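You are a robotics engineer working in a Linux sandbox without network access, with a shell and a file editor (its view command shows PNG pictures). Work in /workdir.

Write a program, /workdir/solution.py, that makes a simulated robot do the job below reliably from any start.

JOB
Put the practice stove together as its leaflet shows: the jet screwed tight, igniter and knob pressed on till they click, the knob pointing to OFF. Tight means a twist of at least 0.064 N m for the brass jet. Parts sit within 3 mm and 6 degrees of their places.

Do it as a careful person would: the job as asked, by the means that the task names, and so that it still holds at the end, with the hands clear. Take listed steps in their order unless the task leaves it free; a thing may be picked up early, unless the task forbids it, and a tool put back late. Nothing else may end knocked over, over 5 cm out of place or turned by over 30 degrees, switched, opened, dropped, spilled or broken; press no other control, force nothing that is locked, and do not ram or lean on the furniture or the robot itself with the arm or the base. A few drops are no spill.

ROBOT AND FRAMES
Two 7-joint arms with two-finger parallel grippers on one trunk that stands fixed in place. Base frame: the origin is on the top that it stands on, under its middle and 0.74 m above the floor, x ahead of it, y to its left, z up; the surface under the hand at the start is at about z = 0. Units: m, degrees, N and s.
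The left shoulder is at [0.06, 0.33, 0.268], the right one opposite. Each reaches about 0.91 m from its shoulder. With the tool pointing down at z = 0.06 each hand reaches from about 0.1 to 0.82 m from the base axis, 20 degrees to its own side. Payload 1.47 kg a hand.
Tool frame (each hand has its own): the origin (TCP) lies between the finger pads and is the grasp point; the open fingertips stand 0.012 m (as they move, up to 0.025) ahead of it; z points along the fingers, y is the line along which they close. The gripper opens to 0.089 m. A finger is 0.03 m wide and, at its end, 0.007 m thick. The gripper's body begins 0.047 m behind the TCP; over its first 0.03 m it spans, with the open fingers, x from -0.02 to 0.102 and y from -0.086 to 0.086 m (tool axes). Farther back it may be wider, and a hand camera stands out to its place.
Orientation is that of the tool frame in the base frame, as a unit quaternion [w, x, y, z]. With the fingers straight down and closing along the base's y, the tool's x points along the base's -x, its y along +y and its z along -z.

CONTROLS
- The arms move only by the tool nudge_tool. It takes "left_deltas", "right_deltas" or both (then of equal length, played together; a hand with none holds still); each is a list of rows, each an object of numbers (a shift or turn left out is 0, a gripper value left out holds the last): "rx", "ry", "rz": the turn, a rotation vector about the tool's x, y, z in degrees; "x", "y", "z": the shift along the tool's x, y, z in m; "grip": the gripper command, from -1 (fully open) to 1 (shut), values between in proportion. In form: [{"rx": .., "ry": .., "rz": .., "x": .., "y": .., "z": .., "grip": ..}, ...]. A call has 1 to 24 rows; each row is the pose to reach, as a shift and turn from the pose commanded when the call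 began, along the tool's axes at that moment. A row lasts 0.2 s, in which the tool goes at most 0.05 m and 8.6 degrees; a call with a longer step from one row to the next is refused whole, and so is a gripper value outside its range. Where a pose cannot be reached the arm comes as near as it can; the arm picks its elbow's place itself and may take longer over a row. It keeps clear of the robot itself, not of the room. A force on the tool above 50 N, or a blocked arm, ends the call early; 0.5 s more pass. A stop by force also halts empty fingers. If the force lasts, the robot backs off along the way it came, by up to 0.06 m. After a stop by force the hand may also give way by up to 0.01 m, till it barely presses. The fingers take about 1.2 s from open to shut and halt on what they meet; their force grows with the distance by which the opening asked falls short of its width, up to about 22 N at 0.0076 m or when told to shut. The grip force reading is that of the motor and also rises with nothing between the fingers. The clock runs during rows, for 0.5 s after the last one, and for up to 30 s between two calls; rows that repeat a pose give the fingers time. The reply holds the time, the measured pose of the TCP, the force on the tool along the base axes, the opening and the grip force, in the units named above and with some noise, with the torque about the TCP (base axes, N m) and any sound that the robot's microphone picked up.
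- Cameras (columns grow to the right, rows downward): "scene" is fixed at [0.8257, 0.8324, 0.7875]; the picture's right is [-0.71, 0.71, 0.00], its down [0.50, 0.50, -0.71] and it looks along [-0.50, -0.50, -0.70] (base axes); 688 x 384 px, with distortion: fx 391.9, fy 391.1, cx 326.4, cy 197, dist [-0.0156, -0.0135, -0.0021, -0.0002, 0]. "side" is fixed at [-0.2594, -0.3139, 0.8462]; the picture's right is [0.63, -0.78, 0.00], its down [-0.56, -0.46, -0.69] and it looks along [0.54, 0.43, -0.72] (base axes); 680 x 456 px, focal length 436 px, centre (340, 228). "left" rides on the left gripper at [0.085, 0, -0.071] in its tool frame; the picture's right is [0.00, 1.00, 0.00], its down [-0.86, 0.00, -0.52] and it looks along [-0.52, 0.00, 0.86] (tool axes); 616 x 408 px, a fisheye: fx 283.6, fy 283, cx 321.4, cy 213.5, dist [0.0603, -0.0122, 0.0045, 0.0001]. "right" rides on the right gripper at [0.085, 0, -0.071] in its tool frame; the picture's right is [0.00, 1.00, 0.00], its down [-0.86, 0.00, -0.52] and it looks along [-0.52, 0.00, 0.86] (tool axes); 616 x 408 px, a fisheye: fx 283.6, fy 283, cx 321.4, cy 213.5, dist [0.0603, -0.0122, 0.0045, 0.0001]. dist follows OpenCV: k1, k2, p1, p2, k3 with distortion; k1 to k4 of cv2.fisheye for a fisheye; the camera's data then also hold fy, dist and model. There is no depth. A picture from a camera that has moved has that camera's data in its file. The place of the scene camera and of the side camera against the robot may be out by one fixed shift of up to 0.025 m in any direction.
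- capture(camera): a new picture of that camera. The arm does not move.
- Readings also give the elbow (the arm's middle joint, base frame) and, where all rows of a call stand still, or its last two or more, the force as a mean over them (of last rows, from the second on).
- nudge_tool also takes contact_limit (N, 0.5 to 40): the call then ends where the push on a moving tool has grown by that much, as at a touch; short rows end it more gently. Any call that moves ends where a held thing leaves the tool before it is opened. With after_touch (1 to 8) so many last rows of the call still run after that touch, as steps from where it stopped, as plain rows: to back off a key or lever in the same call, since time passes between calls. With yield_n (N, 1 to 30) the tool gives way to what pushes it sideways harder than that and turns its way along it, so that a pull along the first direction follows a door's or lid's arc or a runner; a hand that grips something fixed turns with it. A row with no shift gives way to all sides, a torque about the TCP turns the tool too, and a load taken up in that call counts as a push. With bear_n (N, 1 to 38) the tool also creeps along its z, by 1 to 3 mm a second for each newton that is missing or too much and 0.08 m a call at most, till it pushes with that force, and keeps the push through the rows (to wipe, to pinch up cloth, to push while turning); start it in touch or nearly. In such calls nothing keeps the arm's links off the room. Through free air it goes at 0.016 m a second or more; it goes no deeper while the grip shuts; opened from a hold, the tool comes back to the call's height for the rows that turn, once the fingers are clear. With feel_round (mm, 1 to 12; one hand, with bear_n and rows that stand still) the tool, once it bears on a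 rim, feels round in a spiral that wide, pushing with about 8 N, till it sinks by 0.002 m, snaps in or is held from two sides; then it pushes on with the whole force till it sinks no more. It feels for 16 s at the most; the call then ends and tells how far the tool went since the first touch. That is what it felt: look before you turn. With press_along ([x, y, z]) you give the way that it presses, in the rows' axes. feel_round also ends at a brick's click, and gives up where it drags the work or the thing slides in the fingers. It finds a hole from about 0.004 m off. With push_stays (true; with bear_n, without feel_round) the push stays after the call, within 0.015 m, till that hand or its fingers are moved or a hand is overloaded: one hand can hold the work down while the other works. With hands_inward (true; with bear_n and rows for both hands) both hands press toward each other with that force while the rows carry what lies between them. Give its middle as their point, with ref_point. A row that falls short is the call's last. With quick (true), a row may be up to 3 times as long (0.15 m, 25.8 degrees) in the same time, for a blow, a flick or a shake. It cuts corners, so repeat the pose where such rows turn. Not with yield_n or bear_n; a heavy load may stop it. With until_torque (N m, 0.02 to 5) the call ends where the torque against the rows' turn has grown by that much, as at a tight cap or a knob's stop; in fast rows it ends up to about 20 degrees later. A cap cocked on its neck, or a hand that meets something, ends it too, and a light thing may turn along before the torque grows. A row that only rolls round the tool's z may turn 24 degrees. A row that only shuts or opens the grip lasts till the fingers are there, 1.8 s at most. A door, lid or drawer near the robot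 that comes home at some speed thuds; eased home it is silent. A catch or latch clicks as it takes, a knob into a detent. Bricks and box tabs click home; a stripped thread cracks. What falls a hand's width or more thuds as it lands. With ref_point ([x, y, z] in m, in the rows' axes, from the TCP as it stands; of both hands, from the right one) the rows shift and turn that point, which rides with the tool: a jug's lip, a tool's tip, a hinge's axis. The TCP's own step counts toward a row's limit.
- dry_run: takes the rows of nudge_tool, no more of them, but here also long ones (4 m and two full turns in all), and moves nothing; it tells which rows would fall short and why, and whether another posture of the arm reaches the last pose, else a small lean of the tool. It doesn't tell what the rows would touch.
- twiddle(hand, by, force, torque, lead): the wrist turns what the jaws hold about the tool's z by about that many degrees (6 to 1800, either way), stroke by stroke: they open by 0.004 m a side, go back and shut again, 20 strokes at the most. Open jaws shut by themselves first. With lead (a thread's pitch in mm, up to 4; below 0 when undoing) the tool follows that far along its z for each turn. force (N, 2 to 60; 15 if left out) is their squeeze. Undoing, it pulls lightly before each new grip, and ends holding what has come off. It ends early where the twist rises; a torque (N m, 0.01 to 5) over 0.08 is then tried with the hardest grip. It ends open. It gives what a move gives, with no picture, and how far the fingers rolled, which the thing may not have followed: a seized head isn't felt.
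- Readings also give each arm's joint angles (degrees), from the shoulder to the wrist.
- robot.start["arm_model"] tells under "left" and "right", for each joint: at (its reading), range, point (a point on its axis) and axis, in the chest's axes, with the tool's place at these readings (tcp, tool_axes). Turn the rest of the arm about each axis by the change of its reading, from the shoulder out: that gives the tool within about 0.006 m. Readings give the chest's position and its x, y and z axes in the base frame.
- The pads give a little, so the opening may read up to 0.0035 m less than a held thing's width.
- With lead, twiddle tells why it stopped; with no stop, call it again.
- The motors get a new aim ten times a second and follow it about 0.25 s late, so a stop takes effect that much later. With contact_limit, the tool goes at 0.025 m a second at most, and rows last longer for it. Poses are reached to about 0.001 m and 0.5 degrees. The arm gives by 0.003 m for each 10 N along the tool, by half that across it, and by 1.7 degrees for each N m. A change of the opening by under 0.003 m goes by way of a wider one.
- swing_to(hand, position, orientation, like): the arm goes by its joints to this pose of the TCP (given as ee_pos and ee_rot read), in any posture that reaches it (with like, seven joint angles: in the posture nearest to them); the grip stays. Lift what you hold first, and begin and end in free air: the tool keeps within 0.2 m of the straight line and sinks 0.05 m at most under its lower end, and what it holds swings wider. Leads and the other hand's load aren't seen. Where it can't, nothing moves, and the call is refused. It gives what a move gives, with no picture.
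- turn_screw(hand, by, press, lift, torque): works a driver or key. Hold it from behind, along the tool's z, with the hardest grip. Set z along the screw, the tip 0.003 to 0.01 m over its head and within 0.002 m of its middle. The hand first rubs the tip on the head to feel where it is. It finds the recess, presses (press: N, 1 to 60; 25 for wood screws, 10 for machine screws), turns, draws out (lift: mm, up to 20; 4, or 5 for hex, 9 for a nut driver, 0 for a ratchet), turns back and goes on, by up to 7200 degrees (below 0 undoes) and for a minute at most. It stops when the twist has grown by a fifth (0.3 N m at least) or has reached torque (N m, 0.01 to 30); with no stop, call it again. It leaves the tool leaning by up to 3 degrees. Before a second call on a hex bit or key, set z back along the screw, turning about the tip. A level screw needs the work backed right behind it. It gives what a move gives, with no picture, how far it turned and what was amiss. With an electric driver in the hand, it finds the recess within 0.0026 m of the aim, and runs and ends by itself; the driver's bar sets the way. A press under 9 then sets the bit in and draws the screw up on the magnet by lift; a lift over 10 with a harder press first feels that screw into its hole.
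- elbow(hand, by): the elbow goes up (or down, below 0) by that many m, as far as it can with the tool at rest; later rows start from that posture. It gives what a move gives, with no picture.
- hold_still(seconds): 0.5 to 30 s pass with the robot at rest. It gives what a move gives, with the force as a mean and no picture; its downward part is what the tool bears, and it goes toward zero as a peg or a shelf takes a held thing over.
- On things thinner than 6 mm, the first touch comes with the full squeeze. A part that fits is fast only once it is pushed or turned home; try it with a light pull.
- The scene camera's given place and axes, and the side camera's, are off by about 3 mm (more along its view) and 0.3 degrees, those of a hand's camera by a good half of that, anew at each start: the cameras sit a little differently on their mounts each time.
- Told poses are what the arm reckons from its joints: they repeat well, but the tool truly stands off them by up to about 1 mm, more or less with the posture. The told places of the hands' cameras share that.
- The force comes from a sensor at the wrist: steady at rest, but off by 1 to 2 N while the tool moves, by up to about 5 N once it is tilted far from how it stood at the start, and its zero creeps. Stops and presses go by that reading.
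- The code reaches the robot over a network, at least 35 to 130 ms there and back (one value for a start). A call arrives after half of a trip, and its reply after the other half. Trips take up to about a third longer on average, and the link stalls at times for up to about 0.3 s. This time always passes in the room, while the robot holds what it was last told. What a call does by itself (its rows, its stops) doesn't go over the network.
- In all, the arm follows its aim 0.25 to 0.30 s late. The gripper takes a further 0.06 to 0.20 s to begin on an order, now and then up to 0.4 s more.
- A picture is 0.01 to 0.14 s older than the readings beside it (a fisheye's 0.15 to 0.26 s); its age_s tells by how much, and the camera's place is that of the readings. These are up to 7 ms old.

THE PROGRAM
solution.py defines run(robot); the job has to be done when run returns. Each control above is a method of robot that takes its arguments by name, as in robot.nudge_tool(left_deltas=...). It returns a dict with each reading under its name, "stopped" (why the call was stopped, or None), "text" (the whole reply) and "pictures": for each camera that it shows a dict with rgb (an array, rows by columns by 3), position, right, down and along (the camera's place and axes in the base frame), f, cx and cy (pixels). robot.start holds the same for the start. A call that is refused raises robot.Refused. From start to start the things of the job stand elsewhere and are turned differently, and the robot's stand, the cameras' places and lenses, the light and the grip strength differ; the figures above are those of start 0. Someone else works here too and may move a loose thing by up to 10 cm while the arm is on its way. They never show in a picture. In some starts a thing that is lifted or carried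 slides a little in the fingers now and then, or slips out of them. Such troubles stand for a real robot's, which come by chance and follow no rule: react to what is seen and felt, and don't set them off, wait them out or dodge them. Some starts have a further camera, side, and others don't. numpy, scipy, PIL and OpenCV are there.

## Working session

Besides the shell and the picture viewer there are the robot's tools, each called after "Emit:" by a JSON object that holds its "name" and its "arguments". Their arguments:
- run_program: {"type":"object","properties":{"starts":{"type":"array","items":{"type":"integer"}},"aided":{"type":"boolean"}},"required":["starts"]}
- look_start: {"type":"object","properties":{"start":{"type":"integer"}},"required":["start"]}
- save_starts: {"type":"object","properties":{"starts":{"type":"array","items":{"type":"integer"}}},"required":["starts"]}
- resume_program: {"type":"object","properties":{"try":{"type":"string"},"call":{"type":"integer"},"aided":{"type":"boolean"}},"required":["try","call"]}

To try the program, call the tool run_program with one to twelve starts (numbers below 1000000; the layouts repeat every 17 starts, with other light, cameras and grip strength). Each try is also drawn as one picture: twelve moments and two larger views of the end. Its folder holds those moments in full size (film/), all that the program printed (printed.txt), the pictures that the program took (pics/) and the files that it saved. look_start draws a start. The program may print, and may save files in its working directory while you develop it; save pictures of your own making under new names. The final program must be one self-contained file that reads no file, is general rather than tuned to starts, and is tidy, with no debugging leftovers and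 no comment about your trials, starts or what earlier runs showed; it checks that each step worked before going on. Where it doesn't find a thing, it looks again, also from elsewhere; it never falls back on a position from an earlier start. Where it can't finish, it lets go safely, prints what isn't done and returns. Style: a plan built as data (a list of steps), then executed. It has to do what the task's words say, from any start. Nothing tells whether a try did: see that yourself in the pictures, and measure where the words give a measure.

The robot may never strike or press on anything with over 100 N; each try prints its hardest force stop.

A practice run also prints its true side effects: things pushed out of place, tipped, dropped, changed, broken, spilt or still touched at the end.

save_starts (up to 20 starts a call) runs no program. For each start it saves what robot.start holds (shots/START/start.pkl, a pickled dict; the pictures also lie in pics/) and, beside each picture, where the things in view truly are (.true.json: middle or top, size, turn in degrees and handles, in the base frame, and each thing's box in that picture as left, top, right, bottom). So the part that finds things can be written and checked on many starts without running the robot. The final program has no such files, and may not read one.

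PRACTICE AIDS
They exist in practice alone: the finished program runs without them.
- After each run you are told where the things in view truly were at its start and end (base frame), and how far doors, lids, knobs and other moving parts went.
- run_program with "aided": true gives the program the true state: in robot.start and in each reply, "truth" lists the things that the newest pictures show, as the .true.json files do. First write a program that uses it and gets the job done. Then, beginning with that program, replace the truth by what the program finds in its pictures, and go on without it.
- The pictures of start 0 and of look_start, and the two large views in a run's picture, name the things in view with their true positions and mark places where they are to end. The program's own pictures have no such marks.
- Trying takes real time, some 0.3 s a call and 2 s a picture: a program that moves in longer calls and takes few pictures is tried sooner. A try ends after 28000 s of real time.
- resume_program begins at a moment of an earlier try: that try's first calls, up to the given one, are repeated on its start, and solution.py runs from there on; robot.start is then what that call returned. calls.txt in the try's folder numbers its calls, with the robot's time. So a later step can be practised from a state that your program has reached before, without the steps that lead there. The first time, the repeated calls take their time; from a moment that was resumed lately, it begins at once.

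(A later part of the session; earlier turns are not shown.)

```bash
cd /workdir; cat src/00_head.py src/10_geometry.py src/20_kinematics.py src/30_camera.py
```

```text
import itertools
from dataclasses import dataclass, field, replace

import cv2
import numpy as np
from numpy.linalg import inv, norm
from scipy import ndimage
from scipy.sparse.csgraph import dijkstra
from scipy.spatial import ConvexHull
from scipy.spatial.transform import Rotation

# ---------------------------------------------------------------- geometry

UP = np.array([0.0, 0.0, 1.0])
TOOL_DOWN = np.diag([-1.0, 1.0, -1.0])


def spin(vector):
    """Rotation matrix of a rotation vector in degrees."""
    return Rotation.from_rotvec(vector, degrees=True).as_matrix()


def unspin(matrix):
    return Rotation.from_matrix(matrix).as_rotvec(degrees=True)


def frame(position=(0, 0, 0), rotation=np.eye(3)):
    pose = np.eye(4)
    pose[:3, :3], pose[:3, 3] = rotation, position
    return pose


def upright(x=0.0, y=0.0, z=0.0, yaw=0.0):
    return frame((x, y, z), spin((0, 0, yaw)))


def tool_pose(position, yaw, pitch=0.0, roll=0.0):
    """Fingers down; at yaw 0 the camera sits toward -x, and a pitch of 31 makes it look straight down."""
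    return frame(position, spin((0, 0, yaw)) @ TOOL_DOWN @ spin((0, pitch, 0)) @ spin((roll, 0, 0)))


def moved(pose, shift):
    """The pose shifted along the axes that it is given in."""
    return frame(pose[:3, 3] + shift, pose[:3, :3])


def drawn_back(tool, rise=0.0):
    """A leaning tool drawn back along its fingers, then raised."""
    return moved(tool, rise * UP - 0.025 * norm(tool[:2, 2]) * tool[:3, 2])


def apply(pose, points):
    return np.asarray(points, float) @ pose[:3, :3].T + pose[:3, 3]


def yaw_of(pose):
    return np.degrees(np.arctan2(pose[1, 0], pose[0, 0]))


def tilt_of(pose):
    return np.degrees(np.arccos(np.clip(pose[2, 2], -1, 1)))


def wrap(angle):
    return (angle + 180.0) % 360.0 - 180.0


def apart(a, b):
    """Level distance between two poses."""
    return norm(a[:2, 3] - b[:2, 3])


def circle(radius, z, x=0.0, y=0.0, count=36):
    angle = np.linspace(0, 2 * np.pi, count, endpoint=False)
    return np.c_[x + radius * np.cos(angle), y + radius * np.sin(angle), np.full(count, z)]


def lathe(*profile, x=0.0, y=0.0, count=36):
    """Corners of a round body with these (radius, height) pairs."""
    return np.vstack([circle(radius, z, x, y, count) for radius, z in profile])


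def box(xs, ys, zs):
    return np.array(list(itertools.product(xs, ys, zs)), float)


# ---------------------------------------------------------------- the arms' shape and reach

FULL_OPENING = 0.089
FINGER_HALF_WIDTH = 0.015

# Balls round the right arm as it stands straight up: link, x, y, z from the shoulder, radius. The left mirrors it.
ARM_BALLS = np.array([
    (0, 0, 0, -0.27, 0.064), (0, -0.06, 0, -0.24, 0.035), (0, 0, 0, -0.22, 0.05), (0, 0, 0, -0.19, 0.05),
    (0, 0, 0, -0.16, 0.05), (0, 0, 0, -0.13, 0.05), (1, 0, 0, -0.1, 0.05), (1, 0, 0, -0.07, 0.05),
    (1, 0, 0, -0.035, 0.052), (1, 0, 0, 0, 0.054), (2, 0, 0.06, 0, 0.058), (2, 0, 0.065, 0.06, 0.052),
    (2, 0, 0.055, 0.11, 0.055), (2, 0, 0, 0.12, 0.05), (2, 0, 0, 0.175, 0.05), (3, 0.015, -0.01, 0.235, 0.056),
    (3, 0.0525, 0.005, 0.293, 0.056), (4, 0.0525, -0.055, 0.293, 0.055), (4, 0.01, -0.055, 0.345, 0.055),
    (4, -0.025, -0.02, 0.39, 0.056), (4, -0.025, 0, 0.44, 0.046), (5, -0.025, -0.005, 0.49, 0.045),
    (5, -0.025, -0.05, 0.535, 0.04), (5, -0.025, -0.06, 0.585, 0.038), (5, -0.025, -0.05, 0.635, 0.042),
    (6, -0.03, 0, 0.635, 0.046), (6, -0.07, 0, 0.64, 0.046), (6, -0.101, 0, 0.625, 0.044),
    (6, -0.101, 0, 0.67, 0.044)])
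# Balls round the gripper's body and its camera: x, y, z in the tool frame, radius.
HAND_BALLS = np.array([
    (0, 0, -0.175, 0.045), (0, -0.012, -0.135, 0.042), (0, 0.012, -0.135, 0.042), (0, -0.02, -0.1, 0.037),
    (0, 0.02, -0.1, 0.037), (-0.04, 0, -0.1, 0.027), (0.055, 0, -0.113, 0.012), (0.093, 0, -0.084, 0.024),
    *((x, y, -0.062, 0.017) for x in (-0.013, 0.013) for y in (-0.038, -0.013, 0.013, 0.038))])


def fingertip(opening):
    """How far the fingertips stand ahead of the TCP; they swing on 55 mm links."""
    return 0.0253 - 1.05 * (0.055 - np.sqrt(0.055 ** 2 - (opening / 2 - 0.01) ** 2))


def hand_balls(opening):
    tip, side = fingertip(opening), opening / 2
    knuckle = np.array([np.interp(opening, (0, 0.045, 0.089), values)
                        for values in ((0.044, 0.064, 0.078), (-0.042, -0.049, -0.067))])
    root = np.array([side + 0.009, tip - 0.05])
    finger = [(x, side + 0.004, tip - 0.009, 0.005) for x in (-0.011, 0, 0.011)]
    finger += [(x, side + 0.006, tip - back, 0.008) for x in (-0.008, 0.008) for back in (0.02, 0.034)]
    finger += [(0, *(root + share * (knuckle - root)), 0.012) for share in (0, 0.5, 1)]
    return np.vstack([HAND_BALLS, finger, np.array(finger) * (1, -1, 1, 1)])


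@dataclass
class Solid:
    """A box, or an upright cylinder, that the arms keep clear of."""
    pose: np.ndarray
    half: tuple
    round: bool = False

    @staticmethod
    def block(pose, xs, ys, zs):
        low, high = np.array([xs, ys, zs]).T
        return Solid(pose @ frame((low + high) / 2), (high - low) / 2)

    @staticmethod
    def drum(pose, radius, height):
        return Solid(pose @ upright(z=height / 2), (radius, radius, height / 2), True)

    def distance(self, points):
        local = np.abs((points - self.pose[:3, 3]) @ self.pose[:3, :3])
        if self.round:
            local = np.stack([np.hypot(local[..., 0], local[..., 1]), local[..., 2]], -1)
        gap = local - self.half[-local.shape[-1]:]
        return norm(np.maximum(gap, 0), axis=-1) + np.minimum(gap.max(-1), 0)


TRUNK = [Solid.drum(upright(), 0.054, 0.09), Solid.block(upright(), (-0.12, 0.045), (-0.035, 0.035), (0.05, 0.16)),
         Solid.drum(upright(-0.085), 0.06, 0.9)]


class Chain:
    """Kinematics of one arm, for many postures at once. Angles are the joints' readings."""

    def __init__(self, start, name):
        model = start["arm_model"][name]
        chest = frame(start["chest position"], np.array(start["chest axes"]).T)
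        self.limits = np.array(model["range"], float)
        self.points = apply(chest, model["point"])
        self.axes = np.array(model["axis"]) @ chest[:3, :3].T
        self.axes /= norm(self.axes, axis=1, keepdims=True)
        self.tcp = chest @ frame(model["tcp"], Rotation.from_matrix(np.array(model["tool_axes"]).T).as_matrix())
        straight = self.links(-np.array([model["at"]]))[0]
        self.points = np.array([apply(link, point) for link, point in zip(straight, self.points)])
        self.axes = np.array([link[:3, :3] @ axis for link, axis in zip(straight, self.axes)])
        self.tcp = straight[-1] @ self.tcp
        self.shoulder = self.points[0]
        self.sense = np.sign(self.axes[0, 2])

    def links(self, postures):
        """How each of the eight links has moved from the straight posture."""
        links = np.tile(np.eye(4), (len(postures), 8, 1, 1))
        for joint, (point, axis) in enumerate(zip(self.points, self.axes)):
            angle = np.radians(postures[:, joint])[:, None, None]
            cross = np.cross(np.eye(3), axis)
            step = links[:, joint + 1]
            step[:, :3, :3] += np.sin(angle) * cross + (1 - np.cos(angle)) * (cross @ cross)
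            step[:, :3, 3] = point - step[:, :3, :3] @ point
            links[:, joint + 1] = links[:, joint] @ step
        return links

    def pose(self, posture):
        return self.links(np.array([posture]))[0, -1] @ self.tcp

    def points_at(self, postures):
        """Where the TCP is in each of the postures."""
        return (self.links(postures)[:, -1] @ self.tcp)[:, :3, 3]

    def solve(self, poses, seeds, rounds=30):
        """Postures near the seeds, with the third joint kept, and which of them reach their poses."""
        postures, free = np.array(seeds, float), [0, 1, 3, 4, 5, 6]
        for _ in range(rounds):
            links = self.links(postures)
            tool = links[:, -1] @ self.tcp
            turn = Rotation.from_matrix(poses[:, :3, :3] @ tool[:, :3, :3].transpose(0, 2, 1)).as_rotvec()
            error = np.c_[poses[:, :3, 3] - tool[:, :3, 3], 0.25 * turn]
            links = links[:, free]
            axes = np.einsum("njab,jb->nja", links[..., :3, :3], self.axes[free])
            points = np.einsum("njab,jb->nja", links[..., :3, :3], self.points[free]) + links[..., :3, 3]
            slope = np.concatenate([np.cross(axes, tool[:, None, :3, 3] - points), 0.25 * axes], axis=2)
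            step = np.linalg.solve(slope @ slope.transpose(0, 2, 1) + 2e-4 * np.eye(6), slope @ error[..., None])
            step = np.degrees(step[..., 0])
            postures[:, free] += step * np.minimum(1, 25 / (np.abs(step).max(1, keepdims=True) + 1e-9))
        postures[:, ::2] = wrap(postures[:, ::2])
        return postures, (norm(error, axis=1) < 2e-4) & (self.play(postures) > 4) & (postures[:, 3] > 25)

    def play(self, postures):
        """Degrees to the nearest joint limit."""
        return np.minimum(postures - self.limits[:, 0], self.limits[:, 1] - postures).min(-1)

    def postures_for(self, poses, twists=(0, -25, 25, -55, 55), wrists=(0, 165, -165)):
        """Postures that reach the poses, and the index of the pose for each."""
        index, seeds = [], []
        for number, pose in enumerate(poses):
            offset = pose[:3, 3] - 0.25 * pose[:3, 2] - self.shoulder
            bearing = np.degrees(np.arctan2(offset[1], offset[0]))
            lean, bend = (np.interp(norm(offset[:2]), (0.15, 0.4, 0.7), ends) for ends in ((-45, -10, 50), (165, 135, 55)))
            for twist, wrist in itertools.product(twists, wrists):
                roll = self.sense * (bearing - yaw_of(pose)) + wrist
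                seeds.append((self.sense * bearing - twist, lean, twist, bend, wrist,
                              (180 - lean - bend) * np.cos(np.radians(wrist)), roll))
                index.append(number)
        postures, good = self.solve(np.array(poses)[index], seeds)
        return postures[good], np.array(index)[good]

    def balls(self, postures, tool_balls):
        """Centres (posture, ball, 3) and radii of the balls round the arm, then of those that ride with the tool."""
        link = np.r_[ARM_BALLS[:, 0].astype(int), np.full(len(tool_balls), 7)]
        centres = np.vstack([ARM_BALLS[:, 1:4] * (1, self.sense, 1) + self.shoulder,
                             apply(self.tcp, tool_balls[:, :3])])
        links = self.links(postures)[:, link]
        return (np.einsum("nkab,kb->nka", links[..., :3, :3], centres) + links[..., :3, 3],
                np.r_[ARM_BALLS[:, 4], tool_balls[:, 3]])


# ---------------------------------------------------------------- pictures

CAMERA_MOUNT = frame((0.085, 0, -0.071), np.array([[0, 1, 0], [-0.8555, 0, -0.5178], [-0.5178, 0, 0.8555]]).T)
TABLE_COLOUR = np.array([0.76, 1.0, 0.835])

# Which pixels may belong to a material, from their lightness and their shares of red and of blue against green.
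COLOURS = {
    "table": lambda light, red, blue: (red < 0.88) & (blue > 0.66) & (blue < 0.97) & (light > 0.2),
    "brass": lambda light, red, blue: (blue < 0.62) & (red > 0.75) & (red < 1.7) & (light > 0.12),
    "wood": lambda light, red, blue: (red > 1.11) & (red < 1.7) & (blue > 0.5) & (blue < 0.85),
    "red": lambda light, red, blue: red > 1.5,
    "black": lambda light, red, blue: (red > 0.88) & (red < 1.2) & (blue > 0.8) & (light < 0.62) | (light < 0.2),
    "grey": lambda light, red, blue: (red > 0.88) & (red < 1.12) & (blue > 0.8) | (light < 0.2),
    "white": lambda light, red, blue: (red > 0.88) & (red < 1.12) & (blue > 0.8) & (light > 0.55),
    "pale": lambda light, red, blue: (red > 0.9) & (red < 1.15) & (blue > 0.72) & (light > 0.9),
    "lightest": lambda light, red, blue: (red > 0.95) & (light > 0.6),
}
# Weights of red, green and blue that make a thing stand out against what lies round it.
TONES = {"dark": (-0.33, -0.34, -0.33), "light": (0.33, 0.34, 0.33), "brass": (1.0, 0.0, -1.0),
         "red": (1.0, -1.0, 0.0), "not green": (1.5, -2.5, 1.0)}


def camera_aimed(target, distance, yaw, pitch):
    """The tool pose whose camera looks at a point from this distance."""
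    pose = tool_pose((0, 0, 0), yaw, pitch)
    return moved(pose, target - apply(pose @ CAMERA_MOUNT, (0, 0, distance)))


def finger_shape(opening):
    """Convex pieces that hold the two fingers, in the tool frame."""
    tip, side = fingertip(opening), opening / 2
    knuckle = np.interp(opening, (0, 0.045, 0.089), (0.044, 0.064, 0.078))
    pieces = [box((-0.015, 0.015), (side, side + 0.007), (tip - 0.05, tip)),
              box((-0.016, 0.016), (side + 0.002, side + 0.0135), (tip - 0.05, tip - 0.016)),
              np.vstack([box((-0.014, 0.014), (side + 0.003, side + 0.018), (tip - 0.06, tip - 0.04)),
                         box((-0.008, 0.012), (knuckle + 0.008,), (-0.075, -0.042))])]
    return pieces + [piece * (1, -1, 1) for piece in pieces]


class View:
    """One picture of a hand's fisheye camera, with its colours set against the table's."""

    def __init__(self, picture, arm):
        self.arm = arm
        axes = np.array([picture["right"], picture["down"], picture["along"]]).T
        self.told = frame(picture["position"], Rotation.from_matrix(axes).as_matrix())
        self.tool, self.opening = arm.pose, arm.opening
        self.robot_balls = [each.chain.balls(each.posture[None], HAND_BALLS if each is not arm else NO_BALLS)
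                            for each in arm.rig.arms]
        self.focal, self.centre = np.array([picture["f"], picture["fy"]]), np.array([picture["cx"], picture["cy"]])
        self.bend = np.array([picture["dist"][3], 0, picture["dist"][2], 0, picture["dist"][1], 0,
                              picture["dist"][0], 0, 1, 0])
        rgb = picture["rgb"].astype(np.float32)
        self.size = rgb.shape[:2]
        sample = rgb[::4, ::4].reshape(-1, 3)
        green = sample[(sample[:, 0] < 0.9 * sample[:, 1]) & (sample[:, 2] < 0.92 * sample[:, 1]) & (sample[:, 1] > 30)]
        if len(green) > 1500 or arm.balance is None:
            arm.balance = TABLE_COLOUR / np.median(green if len(green) else sample, axis=0)
        self.rgb = rgb * arm.balance.astype(np.float32)
        self.masks = {}

    @property
    def pose(self):
        return self.told @ self.arm.mount_error

    def pixels(self, points):
        """Where points of the camera's frame appear."""
        across = norm(points[..., :2], axis=-1, keepdims=True) + 1e-12
        angle = np.minimum(np.arctan2(across, points[..., 2:]), 1.7)
        return self.centre + self.focal * points[..., :2] / across * np.polyval(self.bend, angle)

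    def project(self, points):
        return self.pixels(apply(inv(self.pose), points))

    def rays(self, pixels):
        """Directions in the base frame."""
        flat = (pixels - self.centre) / self.focal
        radius = norm(flat, axis=-1, keepdims=True) + 1e-12
        angles = np.linspace(0, 1.7, 300)
        angle = np.interp(radius, np.polyval(self.bend, angles), angles)
        return np.concatenate([flat / radius * np.sin(angle), np.cos(angle)], -1) @ self.pose[:3, :3].T

    def read(self, mask, pixels, outside=False):
        """The mask's values at these pixels."""
        column, row = np.rint(pixels[..., 0]).astype(int), np.rint(pixels[..., 1]).astype(int)
        inside = (column >= 0) & (row >= 0) & (column < self.size[1]) & (row < self.size[0])
        return np.where(inside, mask[row * inside, column * inside], outside)

    def colour(self, name):
        if name.startswith("not "):
            return ~self.colour(name[4:])
        if name not in self.masks:
            red, green, blue = cv2.split(cv2.GaussianBlur(self.rgb, (0, 0), 0.8) + 0.01)
            self.masks[name] = COLOURS[name](green, red / green, blue / green)
        return self.masks[name]

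    def shows(self, depth, points, pixels):
        """Which of the points (in the camera's frame) nothing hides at these pixels."""
        return self.read(depth, pixels, 0) > norm(points, axis=-1) - 0.005

    def tints(self, colour, points, depth):
        """For those of the points that are in view, whether they show this colour."""
        points = apply(inv(self.pose), points)
        pixels = self.pixels(points)
        return self.read(self.colour(colour), pixels[self.shows(depth, points, pixels)])

    def outline(self, points, spacing):
        """Even samples round a convex body given in the camera's frame, as weights of its corners."""
        ahead = (points / norm(points, axis=1, keepdims=True)).mean(0)
        across = np.cross(ahead, (0, 1, 0.01))
        flat = points @ np.c_[across, np.cross(ahead, across)] / np.maximum(points @ ahead, 1e-4)[:, None]
        first = cv2.convexHull(flat.astype(np.float32), returnPoints=False)[:, 0]
        second = np.roll(first, -1)
        lengths = norm(self.pixels(points[second]) - self.pixels(points[first]), axis=1) + 1e-9
        ends = np.cumsum(lengths)
        along = np.linspace(0, ends[-1], max(24, int(ends[-1] / spacing)), endpoint=False)
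        side = np.searchsorted(ends, along, side="right")
        return first[side], second[side], 1 - (ends[side] - along)[:, None] / lengths[side, None]

    def polygon(self, points, pose):
        points = apply(inv(self.pose) @ pose, points)
        first, second, share = self.outline(points, 2)
        return self.pixels(points[first] * (1 - share) + points[second] * share)

    def fill(self, bodies, pose, grow=0):
        """The pixels that convex bodies cover."""
        mask = np.zeros(self.size, np.uint8)
        for body in bodies:
            cv2.fillPoly(mask, [np.rint(self.polygon(body, pose) * 8).astype(np.int32)], 1, shift=3)
        if grow:
            mask = cv2.dilate(mask, cv2.getStructuringElement(cv2.MORPH_ELLIPSE, (2 * grow + 1, 2 * grow + 1)))
        return mask.astype(bool)

    def blind(self):
        """The pixels that show the gripper or the lens's dark border."""
        row, column = np.indices(self.size)
        border = (np.hypot(column - self.centre[0], row - self.centre[1]) > 318) | (row > 378)
        return border | self.fill(finger_shape(self.opening), self.tool, 2 if self.arm.calibrated else 8)

    def depth(self, solids=(), masked=False):
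        """How far each pixel sees before it meets the robot or one of the solids; 0 where it is blind or masked."""
        row, column = np.indices(self.size)[:, 1::3, 1::3]
        rays, eye = self.rays(np.stack([column, row], -1)).astype(np.float32), self.pose[:3, 3]
        depth = np.full(row.shape, 9.0)
        for solid in [*TRUNK, *solids]:
            start, way = apply(inv(solid.pose), eye), rays @ solid.pose[:3, :3] + 1e-12
            half = np.add(solid.half, (0.003, 0.003, 0))
            near, far = np.sort([(-half - start) / way, (half - start) / way], axis=0)
            near = np.maximum(near.max(-1), 0)
            depth = np.minimum(depth, np.where(near < far.min(-1), near, 9))
        for (centres,), radii in self.robot_balls:
            for centre, radius in zip(centres - eye, radii):
                along = rays @ centre
                hit = along > np.sqrt(max(centre @ centre - radius ** 2, 0))
                depth[hit] = np.minimum(depth[hit], along[hit] - radius)
        depth = cv2.resize(depth.astype(np.float32), self.size[::-1], interpolation=cv2.INTER_NEAREST)
        return depth * ~(self.blind() | masked)

    def edges(self, pixels, normals, tone, reach):
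        """How far out along each normal the strongest edge lies, and its strength."""
        steps = np.arange(-reach - 1, reach + 1.01, 0.25)
        profile = 0
        for aside in (-0.7, 0, 0.7):
            spots = ((pixels + aside * normals[:, ::-1] * (1, -1))[:, None]
                     + steps[:, None] * normals[:, None]).astype(np.float32)
            profile = profile + cv2.remap(self.rgb, spots[..., 0], spots[..., 1], cv2.INTER_CUBIC) / 3
        slope = 4 * ndimage.gaussian_filter1d(profile, 2.5, axis=1, order=1, mode="nearest")[:, 3:-3]
        slope = norm(slope, axis=2) / 1.7 if tone == "any" else -slope @ TONES[tone]
        before, peak, after = slope[:, :-2], slope[:, 1:-1], slope[:, 2:]
        best = (np.arange(len(slope)), np.where((peak >= before) & (peak >= after), peak, 0).argmax(1))
        before, peak, after = before[best], peak[best], after[best]
        offset = 0.125 * np.clip((before - after) / np.minimum(before - 2 * peak + after, -1e-9), -2, 2)
        return steps[4:-4][best[1]] + offset, peak * (peak >= before) * (peak >= after)


# ---------------------------------------------------------------- fitting shapes to pictures

@dataclass
class Piece:
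    """A convex piece of a thing; its outline is an edge in the picture where no solid piece covers it.

    A key piece is one that tells the thing's turn."""
    points: np.ndarray
    tone: str = None
    solid: bool = True
    lowest: float = -1.0
    key: bool = False


@dataclass
class Fit:
    """A pose, the share of the outline that the pictures support, the samples in view, and the key pieces' share."""
    pose: np.ndarray
    support: float
    count: int
    key_support: float


def nudged(change):
    return frame(change[:3], spin(change[3:6]))


def edge_samples(view, pieces, seen_as, depth, reach):
    """Points on the pieces' outlines (in their own frame), with their normals and their edges in the picture."""
    pose = view.pose @ seen_as
    covers = [cv2.erode(view.fill([piece.points], pose).astype(np.uint8), None).astype(bool)
              if piece.solid and len(pieces) > 1 else None for piece in pieces]
    found = [(np.zeros((0, 3)), np.zeros((0, 2)), np.zeros((0, 2)), np.zeros(0), np.zeros(0, bool))]
    for piece in pieces:
        corners = apply(seen_as, piece.points)
        if piece.tone is None or corners[:, 2].min() < 0.01:
            continue
        first, second, share = view.outline(corners, 2.5)
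        points = piece.points[first] * (1 - share) + piece.points[second] * share
        pixels = view.pixels(apply(seen_as, points))
        normals = view.pixels(apply(seen_as, points + 0.01 * (piece.points[second] - piece.points[first]))) - pixels
        normals = normals[:, ::-1] * (1, -1) / (norm(normals, axis=1, keepdims=True) + 1e-12)
        normals *= np.sign(((pixels - pixels.mean(0)) * normals).sum())
        keep = points[:, 2] > piece.lowest
        for beside in (pixels + 2 * normals, pixels - normals):
            keep &= view.shows(depth, apply(seen_as, points), beside)
        for other, cover in zip(pieces, covers):
            if piece.solid and cover is not None and other is not piece:
                keep &= ~view.read(cover, pixels + 2 * normals)
        if keep.any():
            offset, strength = view.edges(pixels[keep], normals[keep], piece.tone, reach)
            found.append((points[keep], normals[keep], pixels[keep] + offset[:, None] * normals[keep], strength,
                          np.full(len(offset), piece.key)))
    return [np.concatenate(column) for column in zip(*found)]


def solve_outlines(views, depths, pieces, seen_as, spread, reach):
    """The changes that lay the pieces' outlines on the pictures' edges, and how well they then fit.

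    seen_as(changes) gives the thing's pose in each camera's frame; spread is how large each change is likely to be."""
    spread, scaled = np.r_[spread, 0.3], np.zeros(len(spread) + 1)
    for reach in (*np.geomspace(reach, 2, 4), 2):
        samples = [edge_samples(view, pieces, pose, depth, reach)
                   for view, pose, depth in zip(views, seen_as(scaled * spread), depths)]
        trust = np.clip(np.concatenate([sample[3] for sample in samples]) / 0.03 - 0.5, 0, 1)

        def misses(trial):
            return np.concatenate([((view.pixels(apply(pose, points)) - edge) * normals).sum(1) + trial[-1] * spread[-1]
                                   for view, pose, (points, normals, edge, *_)
                                   in zip(views, seen_as(trial * spread), samples)])

        miss = misses(scaled)
        slope = np.array([misses(scaled + 0.01 * unit) - miss for unit in np.eye(len(scaled))]).T / 0.01
        step = np.zeros(len(scaled))
        for width in np.geomspace(reach, 0.2 * reach, 10):
            weight = trust / (1 + ((miss + slope @ step) / width) ** 2)
            step = -np.linalg.solve(slope.T @ (slope * weight[:, None]) + np.eye(len(scaled)),
                                    slope.T @ (weight * miss) + scaled)
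        scaled += step
    fitting = (np.abs(misses(scaled)) < 0.8) & (trust > 0.3)
    keys = fitting[np.concatenate([sample[4] for sample in samples])]
    return (scaled * spread)[:-1], fitting.sum() / max(len(fitting), 1), len(fitting), (keys.sum() + 1) / (len(keys) + 2)


def fit(views, depths, pieces, pose, spread, reach=6, about=None):
    """Refines a thing's pose. spread holds the likely shifts (m) and turns (degrees) in the frame about, or its own."""
    about = pose if about is None else about

    def changed(change):
        return about @ nudged(change) @ inv(about) @ pose

    change, *quality = solve_outlines(
        views, depths, pieces, lambda change: [inv(view.pose) @ changed(change) for view in views], spread, reach)
    return Fit(changed(change), *quality)
```

```bash
cd /workdir; cat src/35_search.py src/40_motion.py
```

```text
# ---------------------------------------------------------------- searching pictures

class Overhead:
    """Pictures laid together as maps of a stretch of the table, at any height."""

    def __init__(self, views, depths, middle, half, cell):
        self.views, self.depths, self.cell = views, depths, cell
        xs, ys = (centre + np.arange(-size, size, cell) for centre, size in zip(middle, half))
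        self.grid = np.stack(np.meshgrid(xs, ys, 0, indexing="ij"), -1)[:, :, 0].astype(np.float32)
        self.levels = {}

    def tally(self, level):
        """How well the views show each cell at this level, and their votes for each colour."""
        seen, votes = 0, dict.fromkeys(COLOURS, 0)
        for view, depth in zip(self.views, self.depths):
            points = apply(inv(view.pose), self.grid + level * self.cell * UP).astype(np.float32)
            pixels = view.pixels(points).astype(np.float32)
            weight = (0.5 / norm(points, axis=-1)) ** 4 * view.shows(depth, points, pixels)
            seen = seen + weight
            for colour in votes:
                votes[colour] += weight * cv2.remap(view.colour(colour).astype(np.float32), pixels, None, cv2.INTER_LINEAR)
        return seen, votes

    def layer(self, colour, level):
        """How surely each cell has this colour; a cell that no view shows gets a low guess."""
        if level not in self.levels:
            self.levels[level] = self.tally(level)
        seen, votes = self.levels[level]
        return ((seen - votes[colour[4:]] if colour.startswith("not ") else votes[colour]) + 0.003) / (seen + 0.01)

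    def best(self, spots, yaws, allowed=True, height=0.0):
        """The likeliest place of a thing whose spots show these colours, as (score, pose)."""
        (rows, columns), layers, found = self.grid.shape[:2], {}, []
        for yaw in yaws:
            score = 1
            for colour, points in spots:
                total = np.zeros((rows, columns), np.float32)
                for row, column, level in np.rint(apply(upright(z=height, yaw=yaw), points) / self.cell).astype(int):
                    if (colour, level) not in layers:
                        layers[colour, level] = self.layer(colour, level)
                    part = layers[colour, level][max(row, 0):max(rows + row, 0), max(column, 0):max(columns + column, 0)]
                    total[max(-row, 0):, max(-column, 0):][:part.shape[0], :part.shape[1]] += part[:rows, :columns]
                score = score * total / len(points)
            score = cv2.GaussianBlur(score, (0, 0), 1) * allowed
            cell = np.unravel_index(score.argmax(), score.shape)
            found.append((score[cell], upright(*self.grid[cell][:2], height, yaw)))
        return max(found, key=lambda each: each[0])

    def tumble(self, colour, inside, outside, allowed, relief):
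        """The likeliest poses of a thing that rests any way up on the relief, as (score, pose).

        A swarm of guesses climbs to them."""
        middle, chance = inside.mean(0), np.random.default_rng(0)
        points = (np.r_[inside, outside] - middle).astype(np.float32)
        size = norm(np.ptp(inside, axis=0)) + 0.015
        levels = np.arange((relief.max() + size) // self.cell + 1)
        votes = np.pad(np.stack([self.layer(colour, level) * allowed for level in levels], -1), 1)
        aloft = np.pad(self.cell * levels - relief[..., None], 1, mode="edge").astype(np.float32)
        corner = self.grid[0, 0] - self.cell

        def score(turns, places):
            cells = (points @ turns.as_matrix().transpose(0, 2, 1) + (places - corner)[:, None]) / self.cell
            cells = tuple(np.clip(np.rint(cells).astype(int), 0, np.array(votes.shape) - 1).T)
            found, resting = votes[cells], np.clip(2 - aloft[cells][:len(inside)].min(0) / 0.015, 0, 1)
            return (found[:len(inside)] ** 2).mean(0) * (1 - found[len(inside):] ** 4).mean(0) * resting

        odds = (votes * (aloft < size)).ravel().astype(float) ** 8 + 1e-30
        anchors = np.c_[np.unravel_index(chance.choice(odds.size, 12000, p=odds / odds.sum()), votes.shape)]
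        turns = Rotation.from_quat(chance.normal(size=(len(anchors), 4)))
        places = corner + anchors * self.cell - turns.apply(points[chance.integers(len(inside), size=len(anchors))])
        keep = np.argsort(-score(turns, places))[:150]
        for stride in np.geomspace(1, 0.08, 24):
            parents = np.repeat(keep, 30)
            noise = stride * chance.normal(size=(len(parents), 6)) * (np.arange(len(parents)) % 30 > 0)[:, None]
            turns = Rotation.from_rotvec(25 * noise[:, 3:], degrees=True) * turns[parents]
            places = places[parents] + 0.15 * np.ptp(inside, axis=0).max() * noise[:, :3]
            scores = score(turns, places)
            keep = scores.reshape(-1, 30).argmax(1) + np.arange(0, len(scores), 30)
        return [(scores[each], frame(places[each], turns[each].as_matrix()) @ frame(-middle))
                for each in keep[np.argsort(-scores[keep])]]
# ---------------------------------------------------------------- moving the arms

ARM_MARGIN, TRUNK_MARGIN = 0.024, 0.018
JOINT_WEIGHTS = np.array([1, 1.5, 1, 1, 0.7, 0.7, 0.2])
NO_BALLS = np.zeros((0, 4))
LOWER_ARM = np.flatnonzero(ARM_BALLS[:, 0] <= 2)
FIRST_MOVING = np.flatnonzero(ARM_BALLS[:, 0] >= 2)[0]
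FIRST_OUTER = np.flatnonzero(ARM_BALLS[:, 0] >= 5)[0]


class Trouble(Exception):
    """Something went wrong that another attempt may mend."""


class Refusal(Trouble):
    """The robot does not take a call."""


class Dropped(Trouble):
    """The held part has left the fingers, with the tool at about this pose."""

    def __init__(self, tool):
        super().__init__("it slipped out of the fingers")
        self.tool = tool


class Missing(Trouble):
    """The part does not lie as it was thought to."""


class OutOfReach(Missing):
    """No hand can get at the part."""


class Hopeless(Exception):
    """The job cannot be finished."""


def shortest_way(nodes, tolls, passable):
    """The cheapest chain of passable steps from the first posture to the second."""
    lengths = (norm((nodes[:, None] - nodes) * JOINT_WEIGHTS, axis=2) + 4) * (tolls[:, None] + tolls)
    checked = set()
    while True:
        distance, before = dijkstra(lengths, indices=0, return_predecessors=True)
        if not np.isfinite(distance[1]):
            return None
        path = [1]
        while path[0] != 0:
            path.insert(0, before[path[0]])
        for a, b in set(zip(path, path[1:])) - checked:
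            checked.add((a, b))
            if not passable(nodes[a], nodes[b]):
                lengths[a, b] = lengths[b, a] = np.inf
        if np.isfinite(lengths[path[:-1], path[1:]]).all():
            return list(nodes[path[1:]])


def grow_together(ends, limits, passable):
    """Grows random trees of postures from both ends; returns the branches on which they meet."""
    chance, trees = np.random.default_rng(0), [[[end]] for end in ends]

    def extend(tree, aim, strides):
        branch = tree[np.argmin(norm((np.array([each[-1] for each in tree]) - aim) * JOINT_WEIGHTS, axis=1))]
        for _ in range(strides):
            node = branch[-1] + (aim - branch[-1]) * min(1, 15 / (norm((aim - branch[-1]) * JOINT_WEIGHTS) + 1e-9))
            if np.allclose(branch[-1], aim) or not passable(branch[-1], node):
                break
            branch = branch + [node]
            tree.append(branch)
        return branch

    for _ in range(500):
        trees.sort(key=len)
        middle = ends[0] + chance.uniform() * (ends[1] - ends[0])
        first = extend(trees[0], np.clip(middle + chance.normal(0, 45, 7), *limits.T), 3)
        second = extend(trees[1], first[-1], 40)
        if np.allclose(first[-1], second[-1]):
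            return np.array(first + second[:-1])
    return np.zeros((0, 7))


class Rig:
    """The robot, its newest readings and the things that its arms must keep clear of."""

    def __init__(self, robot):
        self.robot = robot
        self.now = dict(robot.start)
        self.solids, self.heard = {}, ""
        self.arms = [Arm(self, "left"), Arm(self, "right")]

    def call(self, control, **arguments):
        try:
            reply = getattr(self.robot, control)(**arguments)
        except self.robot.Refused as refusal:
            raise Refusal(f"{control} was refused: {refusal}") from refusal
        self.now.update(reply)
        self.heard += "".join(line for line in reply["text"].splitlines() if line.startswith("heard"))
        return reply

    def obstacles(self, without=()):
        return [solid for name, group in self.solids.items() if name not in without for solid in group]


class Arm:
    def __init__(self, rig, name):
        self.rig, self.name = rig, name
        self.chain = Chain(rig.robot.start, name)
        self.mount_error, self.calibrated, self.balance = np.eye(4), False, None
        self.load, self.held_width, self.checked_at = NO_BALLS, None, self.pose
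        self.side = np.sign(self.chain.shoulder[1])
        self.rest = np.array([-35.0, -35, 0, 135, 0, 80, -90])

    def reading(self, name):
        return np.array(self.rig.now[f"{self.name}_{name}"], float)

    @property
    def other(self):
        return next(arm for arm in self.rig.arms if arm is not self)

    @property
    def posture(self):
        return self.reading("joint angles")

    @property
    def opening(self):
        return float(np.clip(self.reading("opening"), 0, FULL_OPENING))

    @property
    def pose(self):
        return frame(self.reading("ee_pos"), Rotation.from_quat(np.roll(self.reading("ee_rot"), -1)).as_matrix())

    def tool_balls(self):
        return np.vstack([hand_balls(self.opening), self.load])

    def take(self, load):
        """Notes that the fingers now hold a load, given as balls in the tool frame, or nothing."""
        self.load, self.held_width = (NO_BALLS, None) if load is None else (load, self.opening)

    def clearance(self, postures, tool_balls, obstacles, other_posture=None):
        """For each posture, the least gap to the obstacles and, beyond the margin it keeps, to the robot itself."""
        centres, radii = self.chain.balls(postures, tool_balls)
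        others, other_radii = self.other.chain.balls(
            np.array([self.other.posture if other_posture is None else other_posture]), self.other.tool_balls())

        def between(first, first_radii, second, second_radii):
            squares = ((first ** 2).sum(-1)[:, :, None] + (second ** 2).sum(-1)[:, None]
                       - 2 * first @ second.transpose(0, 2, 1))
            return (np.sqrt(np.maximum(squares, 0)) - first_radii[:, None] - second_radii).min((1, 2))

        moving, moving_radii = centres[:, FIRST_MOVING:], radii[FIRST_MOVING:]
        own = [between(moving, moving_radii, others, other_radii) - ARM_MARGIN,
               between(centres[:, FIRST_OUTER:], radii[FIRST_OUTER:], centres[:, LOWER_ARM], radii[LOWER_ARM]) - ARM_MARGIN,
               *((solid.distance(moving) - moving_radii).min(1) - TRUNK_MARGIN for solid in TRUNK)]
        fingers = 0.03 * (moving_radii < 0.009)
        return np.min([2 * np.min(own, axis=0), (moving[..., 2] - moving_radii + fingers).min(1),
                       *((solid.distance(moving) - moving_radii).min(1) for solid in obstacles)], axis=0)

    def awkwardness(self, postures):
        """Plain postures, with the elbow up and no joint near its limit, cost least."""
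        near_limit = np.maximum(0, 1 - self.chain.play(postures) / 8) + np.maximum(0, np.abs(postures[:, 6]) - 135) / 25
        return (np.abs(postures[:, 2]) / 80 + np.abs(postures[:, 4]) / 120 + near_limit
                + np.maximum(0, 55 - postures[:, 3]) / 30 + np.maximum(0, postures[:, 3] - 166) / 6)

    def options(self, poses, tool_balls, obstacles, back_off=0.0, wrist=None):
        """Clear postures for the poses, best first, as (cost, index of the pose, posture).

        With back_off, the way up from the pose must be clear as well; the posture is that of its upper end.
        With wrist, the sixth joint has to bend to that side."""
        centres = np.array([apply(pose, tool_balls[:, :3]) for pose in poses])
        gaps = np.array([centres[..., 2], *(solid.distance(centres) for solid in TRUNK + obstacles)])
        gaps = (gaps - tool_balls[:, 3]).min((0, 2))
        if gaps.max() < 0.002:
            return []
        postures, index = self.chain.postures_for(np.array(poses)[gaps >= 0.002])
        index = np.flatnonzero(gaps >= 0.002)[index]
        if wrist is not None:
            keep = postures[:, 5] * wrist > 0
            postures, index = postures[keep], index[keep]
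        gap, cost = np.full(len(index), np.inf), np.zeros(len(index))
        for rise in np.linspace(0, back_off, 1 + int(np.ceil(back_off / 0.04))):
            if not len(index):
                return []
            raised = np.array([moved(poses[number], rise * UP) for number in index])
            postures, good = self.chain.solve(raised, postures, rounds=6)
            gap = np.minimum(gap, self.clearance(postures, tool_balls, obstacles, self.other.rest))
            cost = np.maximum(cost, self.awkwardness(postures))
            good &= gap > 0.002
            postures, index, gap, cost = postures[good], index[good], gap[good], cost[good]
        cost += 3 * np.maximum(0, 1 - gap / 0.025) ** 2
        return [(cost[number], index[number], postures[number]) for number in np.argsort(cost)]

    def detours(self, start, goal):
        """Postures worth passing through: along the way at several heights, and round the shoulder higher up."""
        low, high = sorted(self.chain.pose(end)[2, 3] for end in (start, goal))
        poses, seeds = [], []
        for share, pull in [*itertools.product((0, 1), (0, -0.4)), *itertools.product((0.25, 0.5, 0.75), (0, 0.3))]:
            seed = start + share * (goal - start)
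            pose = self.chain.pose(seed)
            pose[:2, 3] += pull * (self.chain.shoulder[:2] - pose[:2, 3])
            for height in (low, high, high + 0.05, high + 0.12, high + 0.22):
                poses.append(frame((*pose[:2, 3], height), pose[:3, :3]))
                seeds.append(seed)
        raised, good = self.chain.solve(np.array(poses), seeds, rounds=12)
        ring = [(bearing, lean, 0, bend, 0, 180 - lean - bend, end[6]) if end[5] > 0 else
                (bearing, lean, 0, bend, 165 * np.sign(end[4]), lean + bend - 180, end[6])
                for bearing in np.linspace(start[0], goal[0], 3) for lean, bend in ((-45, 140), (-15, 110))
                for end in (start, goal)]
        return np.vstack([raised[good], ring])

    def route(self, start, goal, balls, obstacles, other_posture=None, low=False):
        """A short clear way by the joints to a posture, as a list of postures; None if none is found."""
        ends = np.array([start, goal])
        room = self.clearance(ends, balls, obstacles, other_posture) - 0.002

        def clear(postures):
            """Close to its ends the way may be as tight as these are."""
            away = norm(self.chain.points_at(postures)[:, None] - self.chain.points_at(ends), axis=2)
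            needed = np.minimum(margin, (room + slope * away).min(1))
            return self.clearance(postures, balls, obstacles, other_posture) >= needed

        def passable(first, second):
            return clear(np.linspace(first, second, 3 + int(np.abs(first - second).max() / 2.5))).all()

        nodes = self.detours(*ends)
        for margin, slope, sought in ((0.025, 0.15, False), (0.014, 0.08, False), (0.012, 0.05, True)):
            if sought:
                nodes = grow_together(ends, self.chain.limits + (6, -6), passable)
            between = np.vstack([ends, nodes[clear(nodes)]]) if len(nodes) else ends
            heights = self.chain.points_at(between)[:, 2] if low else np.ones(len(between))
            way = shortest_way(between, 0.05 + heights, passable)
            if way:
                return way
        return None

    def check(self, reply):
        way, self.checked_at = (self.pose - self.checked_at)[:3, 3], self.pose
        if self.held_width is not None and ("left the tool" in (reply["stopped"] or "")
                                            or self.opening < min(0.5 * self.held_width, self.held_width - 0.001)):
            raise Dropped(moved(self.pose, -way / 2))
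        return reply

    def travel(self, goal):
        """Goes to a posture through free air; False if no way is found."""
        if np.abs(self.posture - goal).max() < 6 and norm((self.pose - self.chain.pose(goal))[:3, 3]) < 0.008:
            return True
        way = self.route(self.posture, goal, self.tool_balls(), self.rig.obstacles(), low=len(self.load))
        if way is None:
            return False
        for node in way:
            start = self.posture
            stride = (15, 15, 15, 15, 30, 30, 60) if len(self.load) else (45, 45, 45, 45, 45, 45, 360)
            shares = list(np.linspace(0, 1, 2 + int((np.abs(node - start) / stride).max()))[1:])
            if start[5] * node[5] < 0:
                shares.append(start[5] / (start[5] - node[5]))
            for share in sorted(shares):
                posture = start + share * (node - start)
                pose = self.chain.pose(posture)
                try:
                    reply = self.rig.call("swing_to", hand=self.name, position=pose[:3, 3].tolist(),
                                          orientation=np.roll(Rotation.from_matrix(pose[:3, :3]).as_quat(), 1).tolist(),
                                          like=posture.tolist())
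                except Refusal:
                    return False
                if self.check(reply)["stopped"]:
                    raise Trouble(f"the {self.name} arm was stopped on its way: {reply['stopped']}")
        return True

    def park(self):
        if np.abs(self.posture - self.rest).max() > 5 and not self.travel(self.rest):
            raise Trouble(f"the {self.name} arm finds no way to its rest")

    def go_to_any(self, poses):
        """Goes to the handiest of the poses; returns it, or None."""
        self.other.park()
        wrist = None if self.held_width is None else self.posture[5]
        options = self.options(poses, self.tool_balls(), self.rig.obstacles(), wrist=wrist)
        options.sort(key=lambda option: option[0] + np.abs(option[2] - self.posture).max() / 150)
        for _, number, posture in options[:8]:
            if self.travel(posture):
                return poses[number]
        return None

    def rows_to(self, pose, step):
        change = inv(self.pose) @ pose
        change = np.r_[change[:3, 3], unspin(change[:3, :3])]
        count = int(np.ceil(max(norm(change[:3]) / step, norm(change[3:]) / 8, 0.01)))
        count = min(count, 24)
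        return [dict(zip(("x", "y", "z", "rx", "ry", "rz"), (change * row / count).tolist()))
                for row in range(1, count + 1)]

    def nudge(self, rows, **how):
        return self.check(self.rig.call("nudge_tool", **{f"{self.name}_deltas": rows}, **how))

    def move(self, pose, step=0.02, **how):
        """Moves the tool in a straight line; True if it met something."""
        return bool(self.nudge(self.rows_to(pose, step), **how)["stopped"])

    def approach(self, pose):
        """Comes down to a grip, at the last along the fingers, and stops at a touch."""
        if norm(pose[:2, 2]) < 0.1 or not self.move(drawn_back(pose), 0.005, contact_limit=4):
            self.move(pose, 0.005, contact_limit=4)

    def withdraw(self, rise):
        if norm(self.pose[:2, 2]) > 0.1:
            self.move(drawn_back(self.pose), 0.01)
        self.move(moved(self.pose, rise * UP), 0.01)

    def settle(self, pose):
        """Moves to a pose nearby as exactly as the arm can."""
        for _ in range(3):
            if self.move(pose, contact_limit=10):
                raise Trouble(f"the {self.name} hand met something")
            miss = inv(self.pose) @ pose
            if norm(miss[:3, 3]) < 0.00025 and norm(unspin(miss[:3, :3])) < 0.3:
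                return
        if norm(miss[:3, 3]) > 0.002:
            raise Trouble(f"the {self.name} arm does not reach its aim")

    def set_opening(self, opening):
        if abs(self.opening - opening) > 0.001:
            self.nudge([{"grip": float(np.clip(1 - 2 * opening / FULL_OPENING, -1, 1))}])

    def look(self):
        self.check(self.rig.call("hold_still", seconds=0.5))
        return View(self.rig.call("capture", camera=self.name)["pictures"][self.name], self)
```

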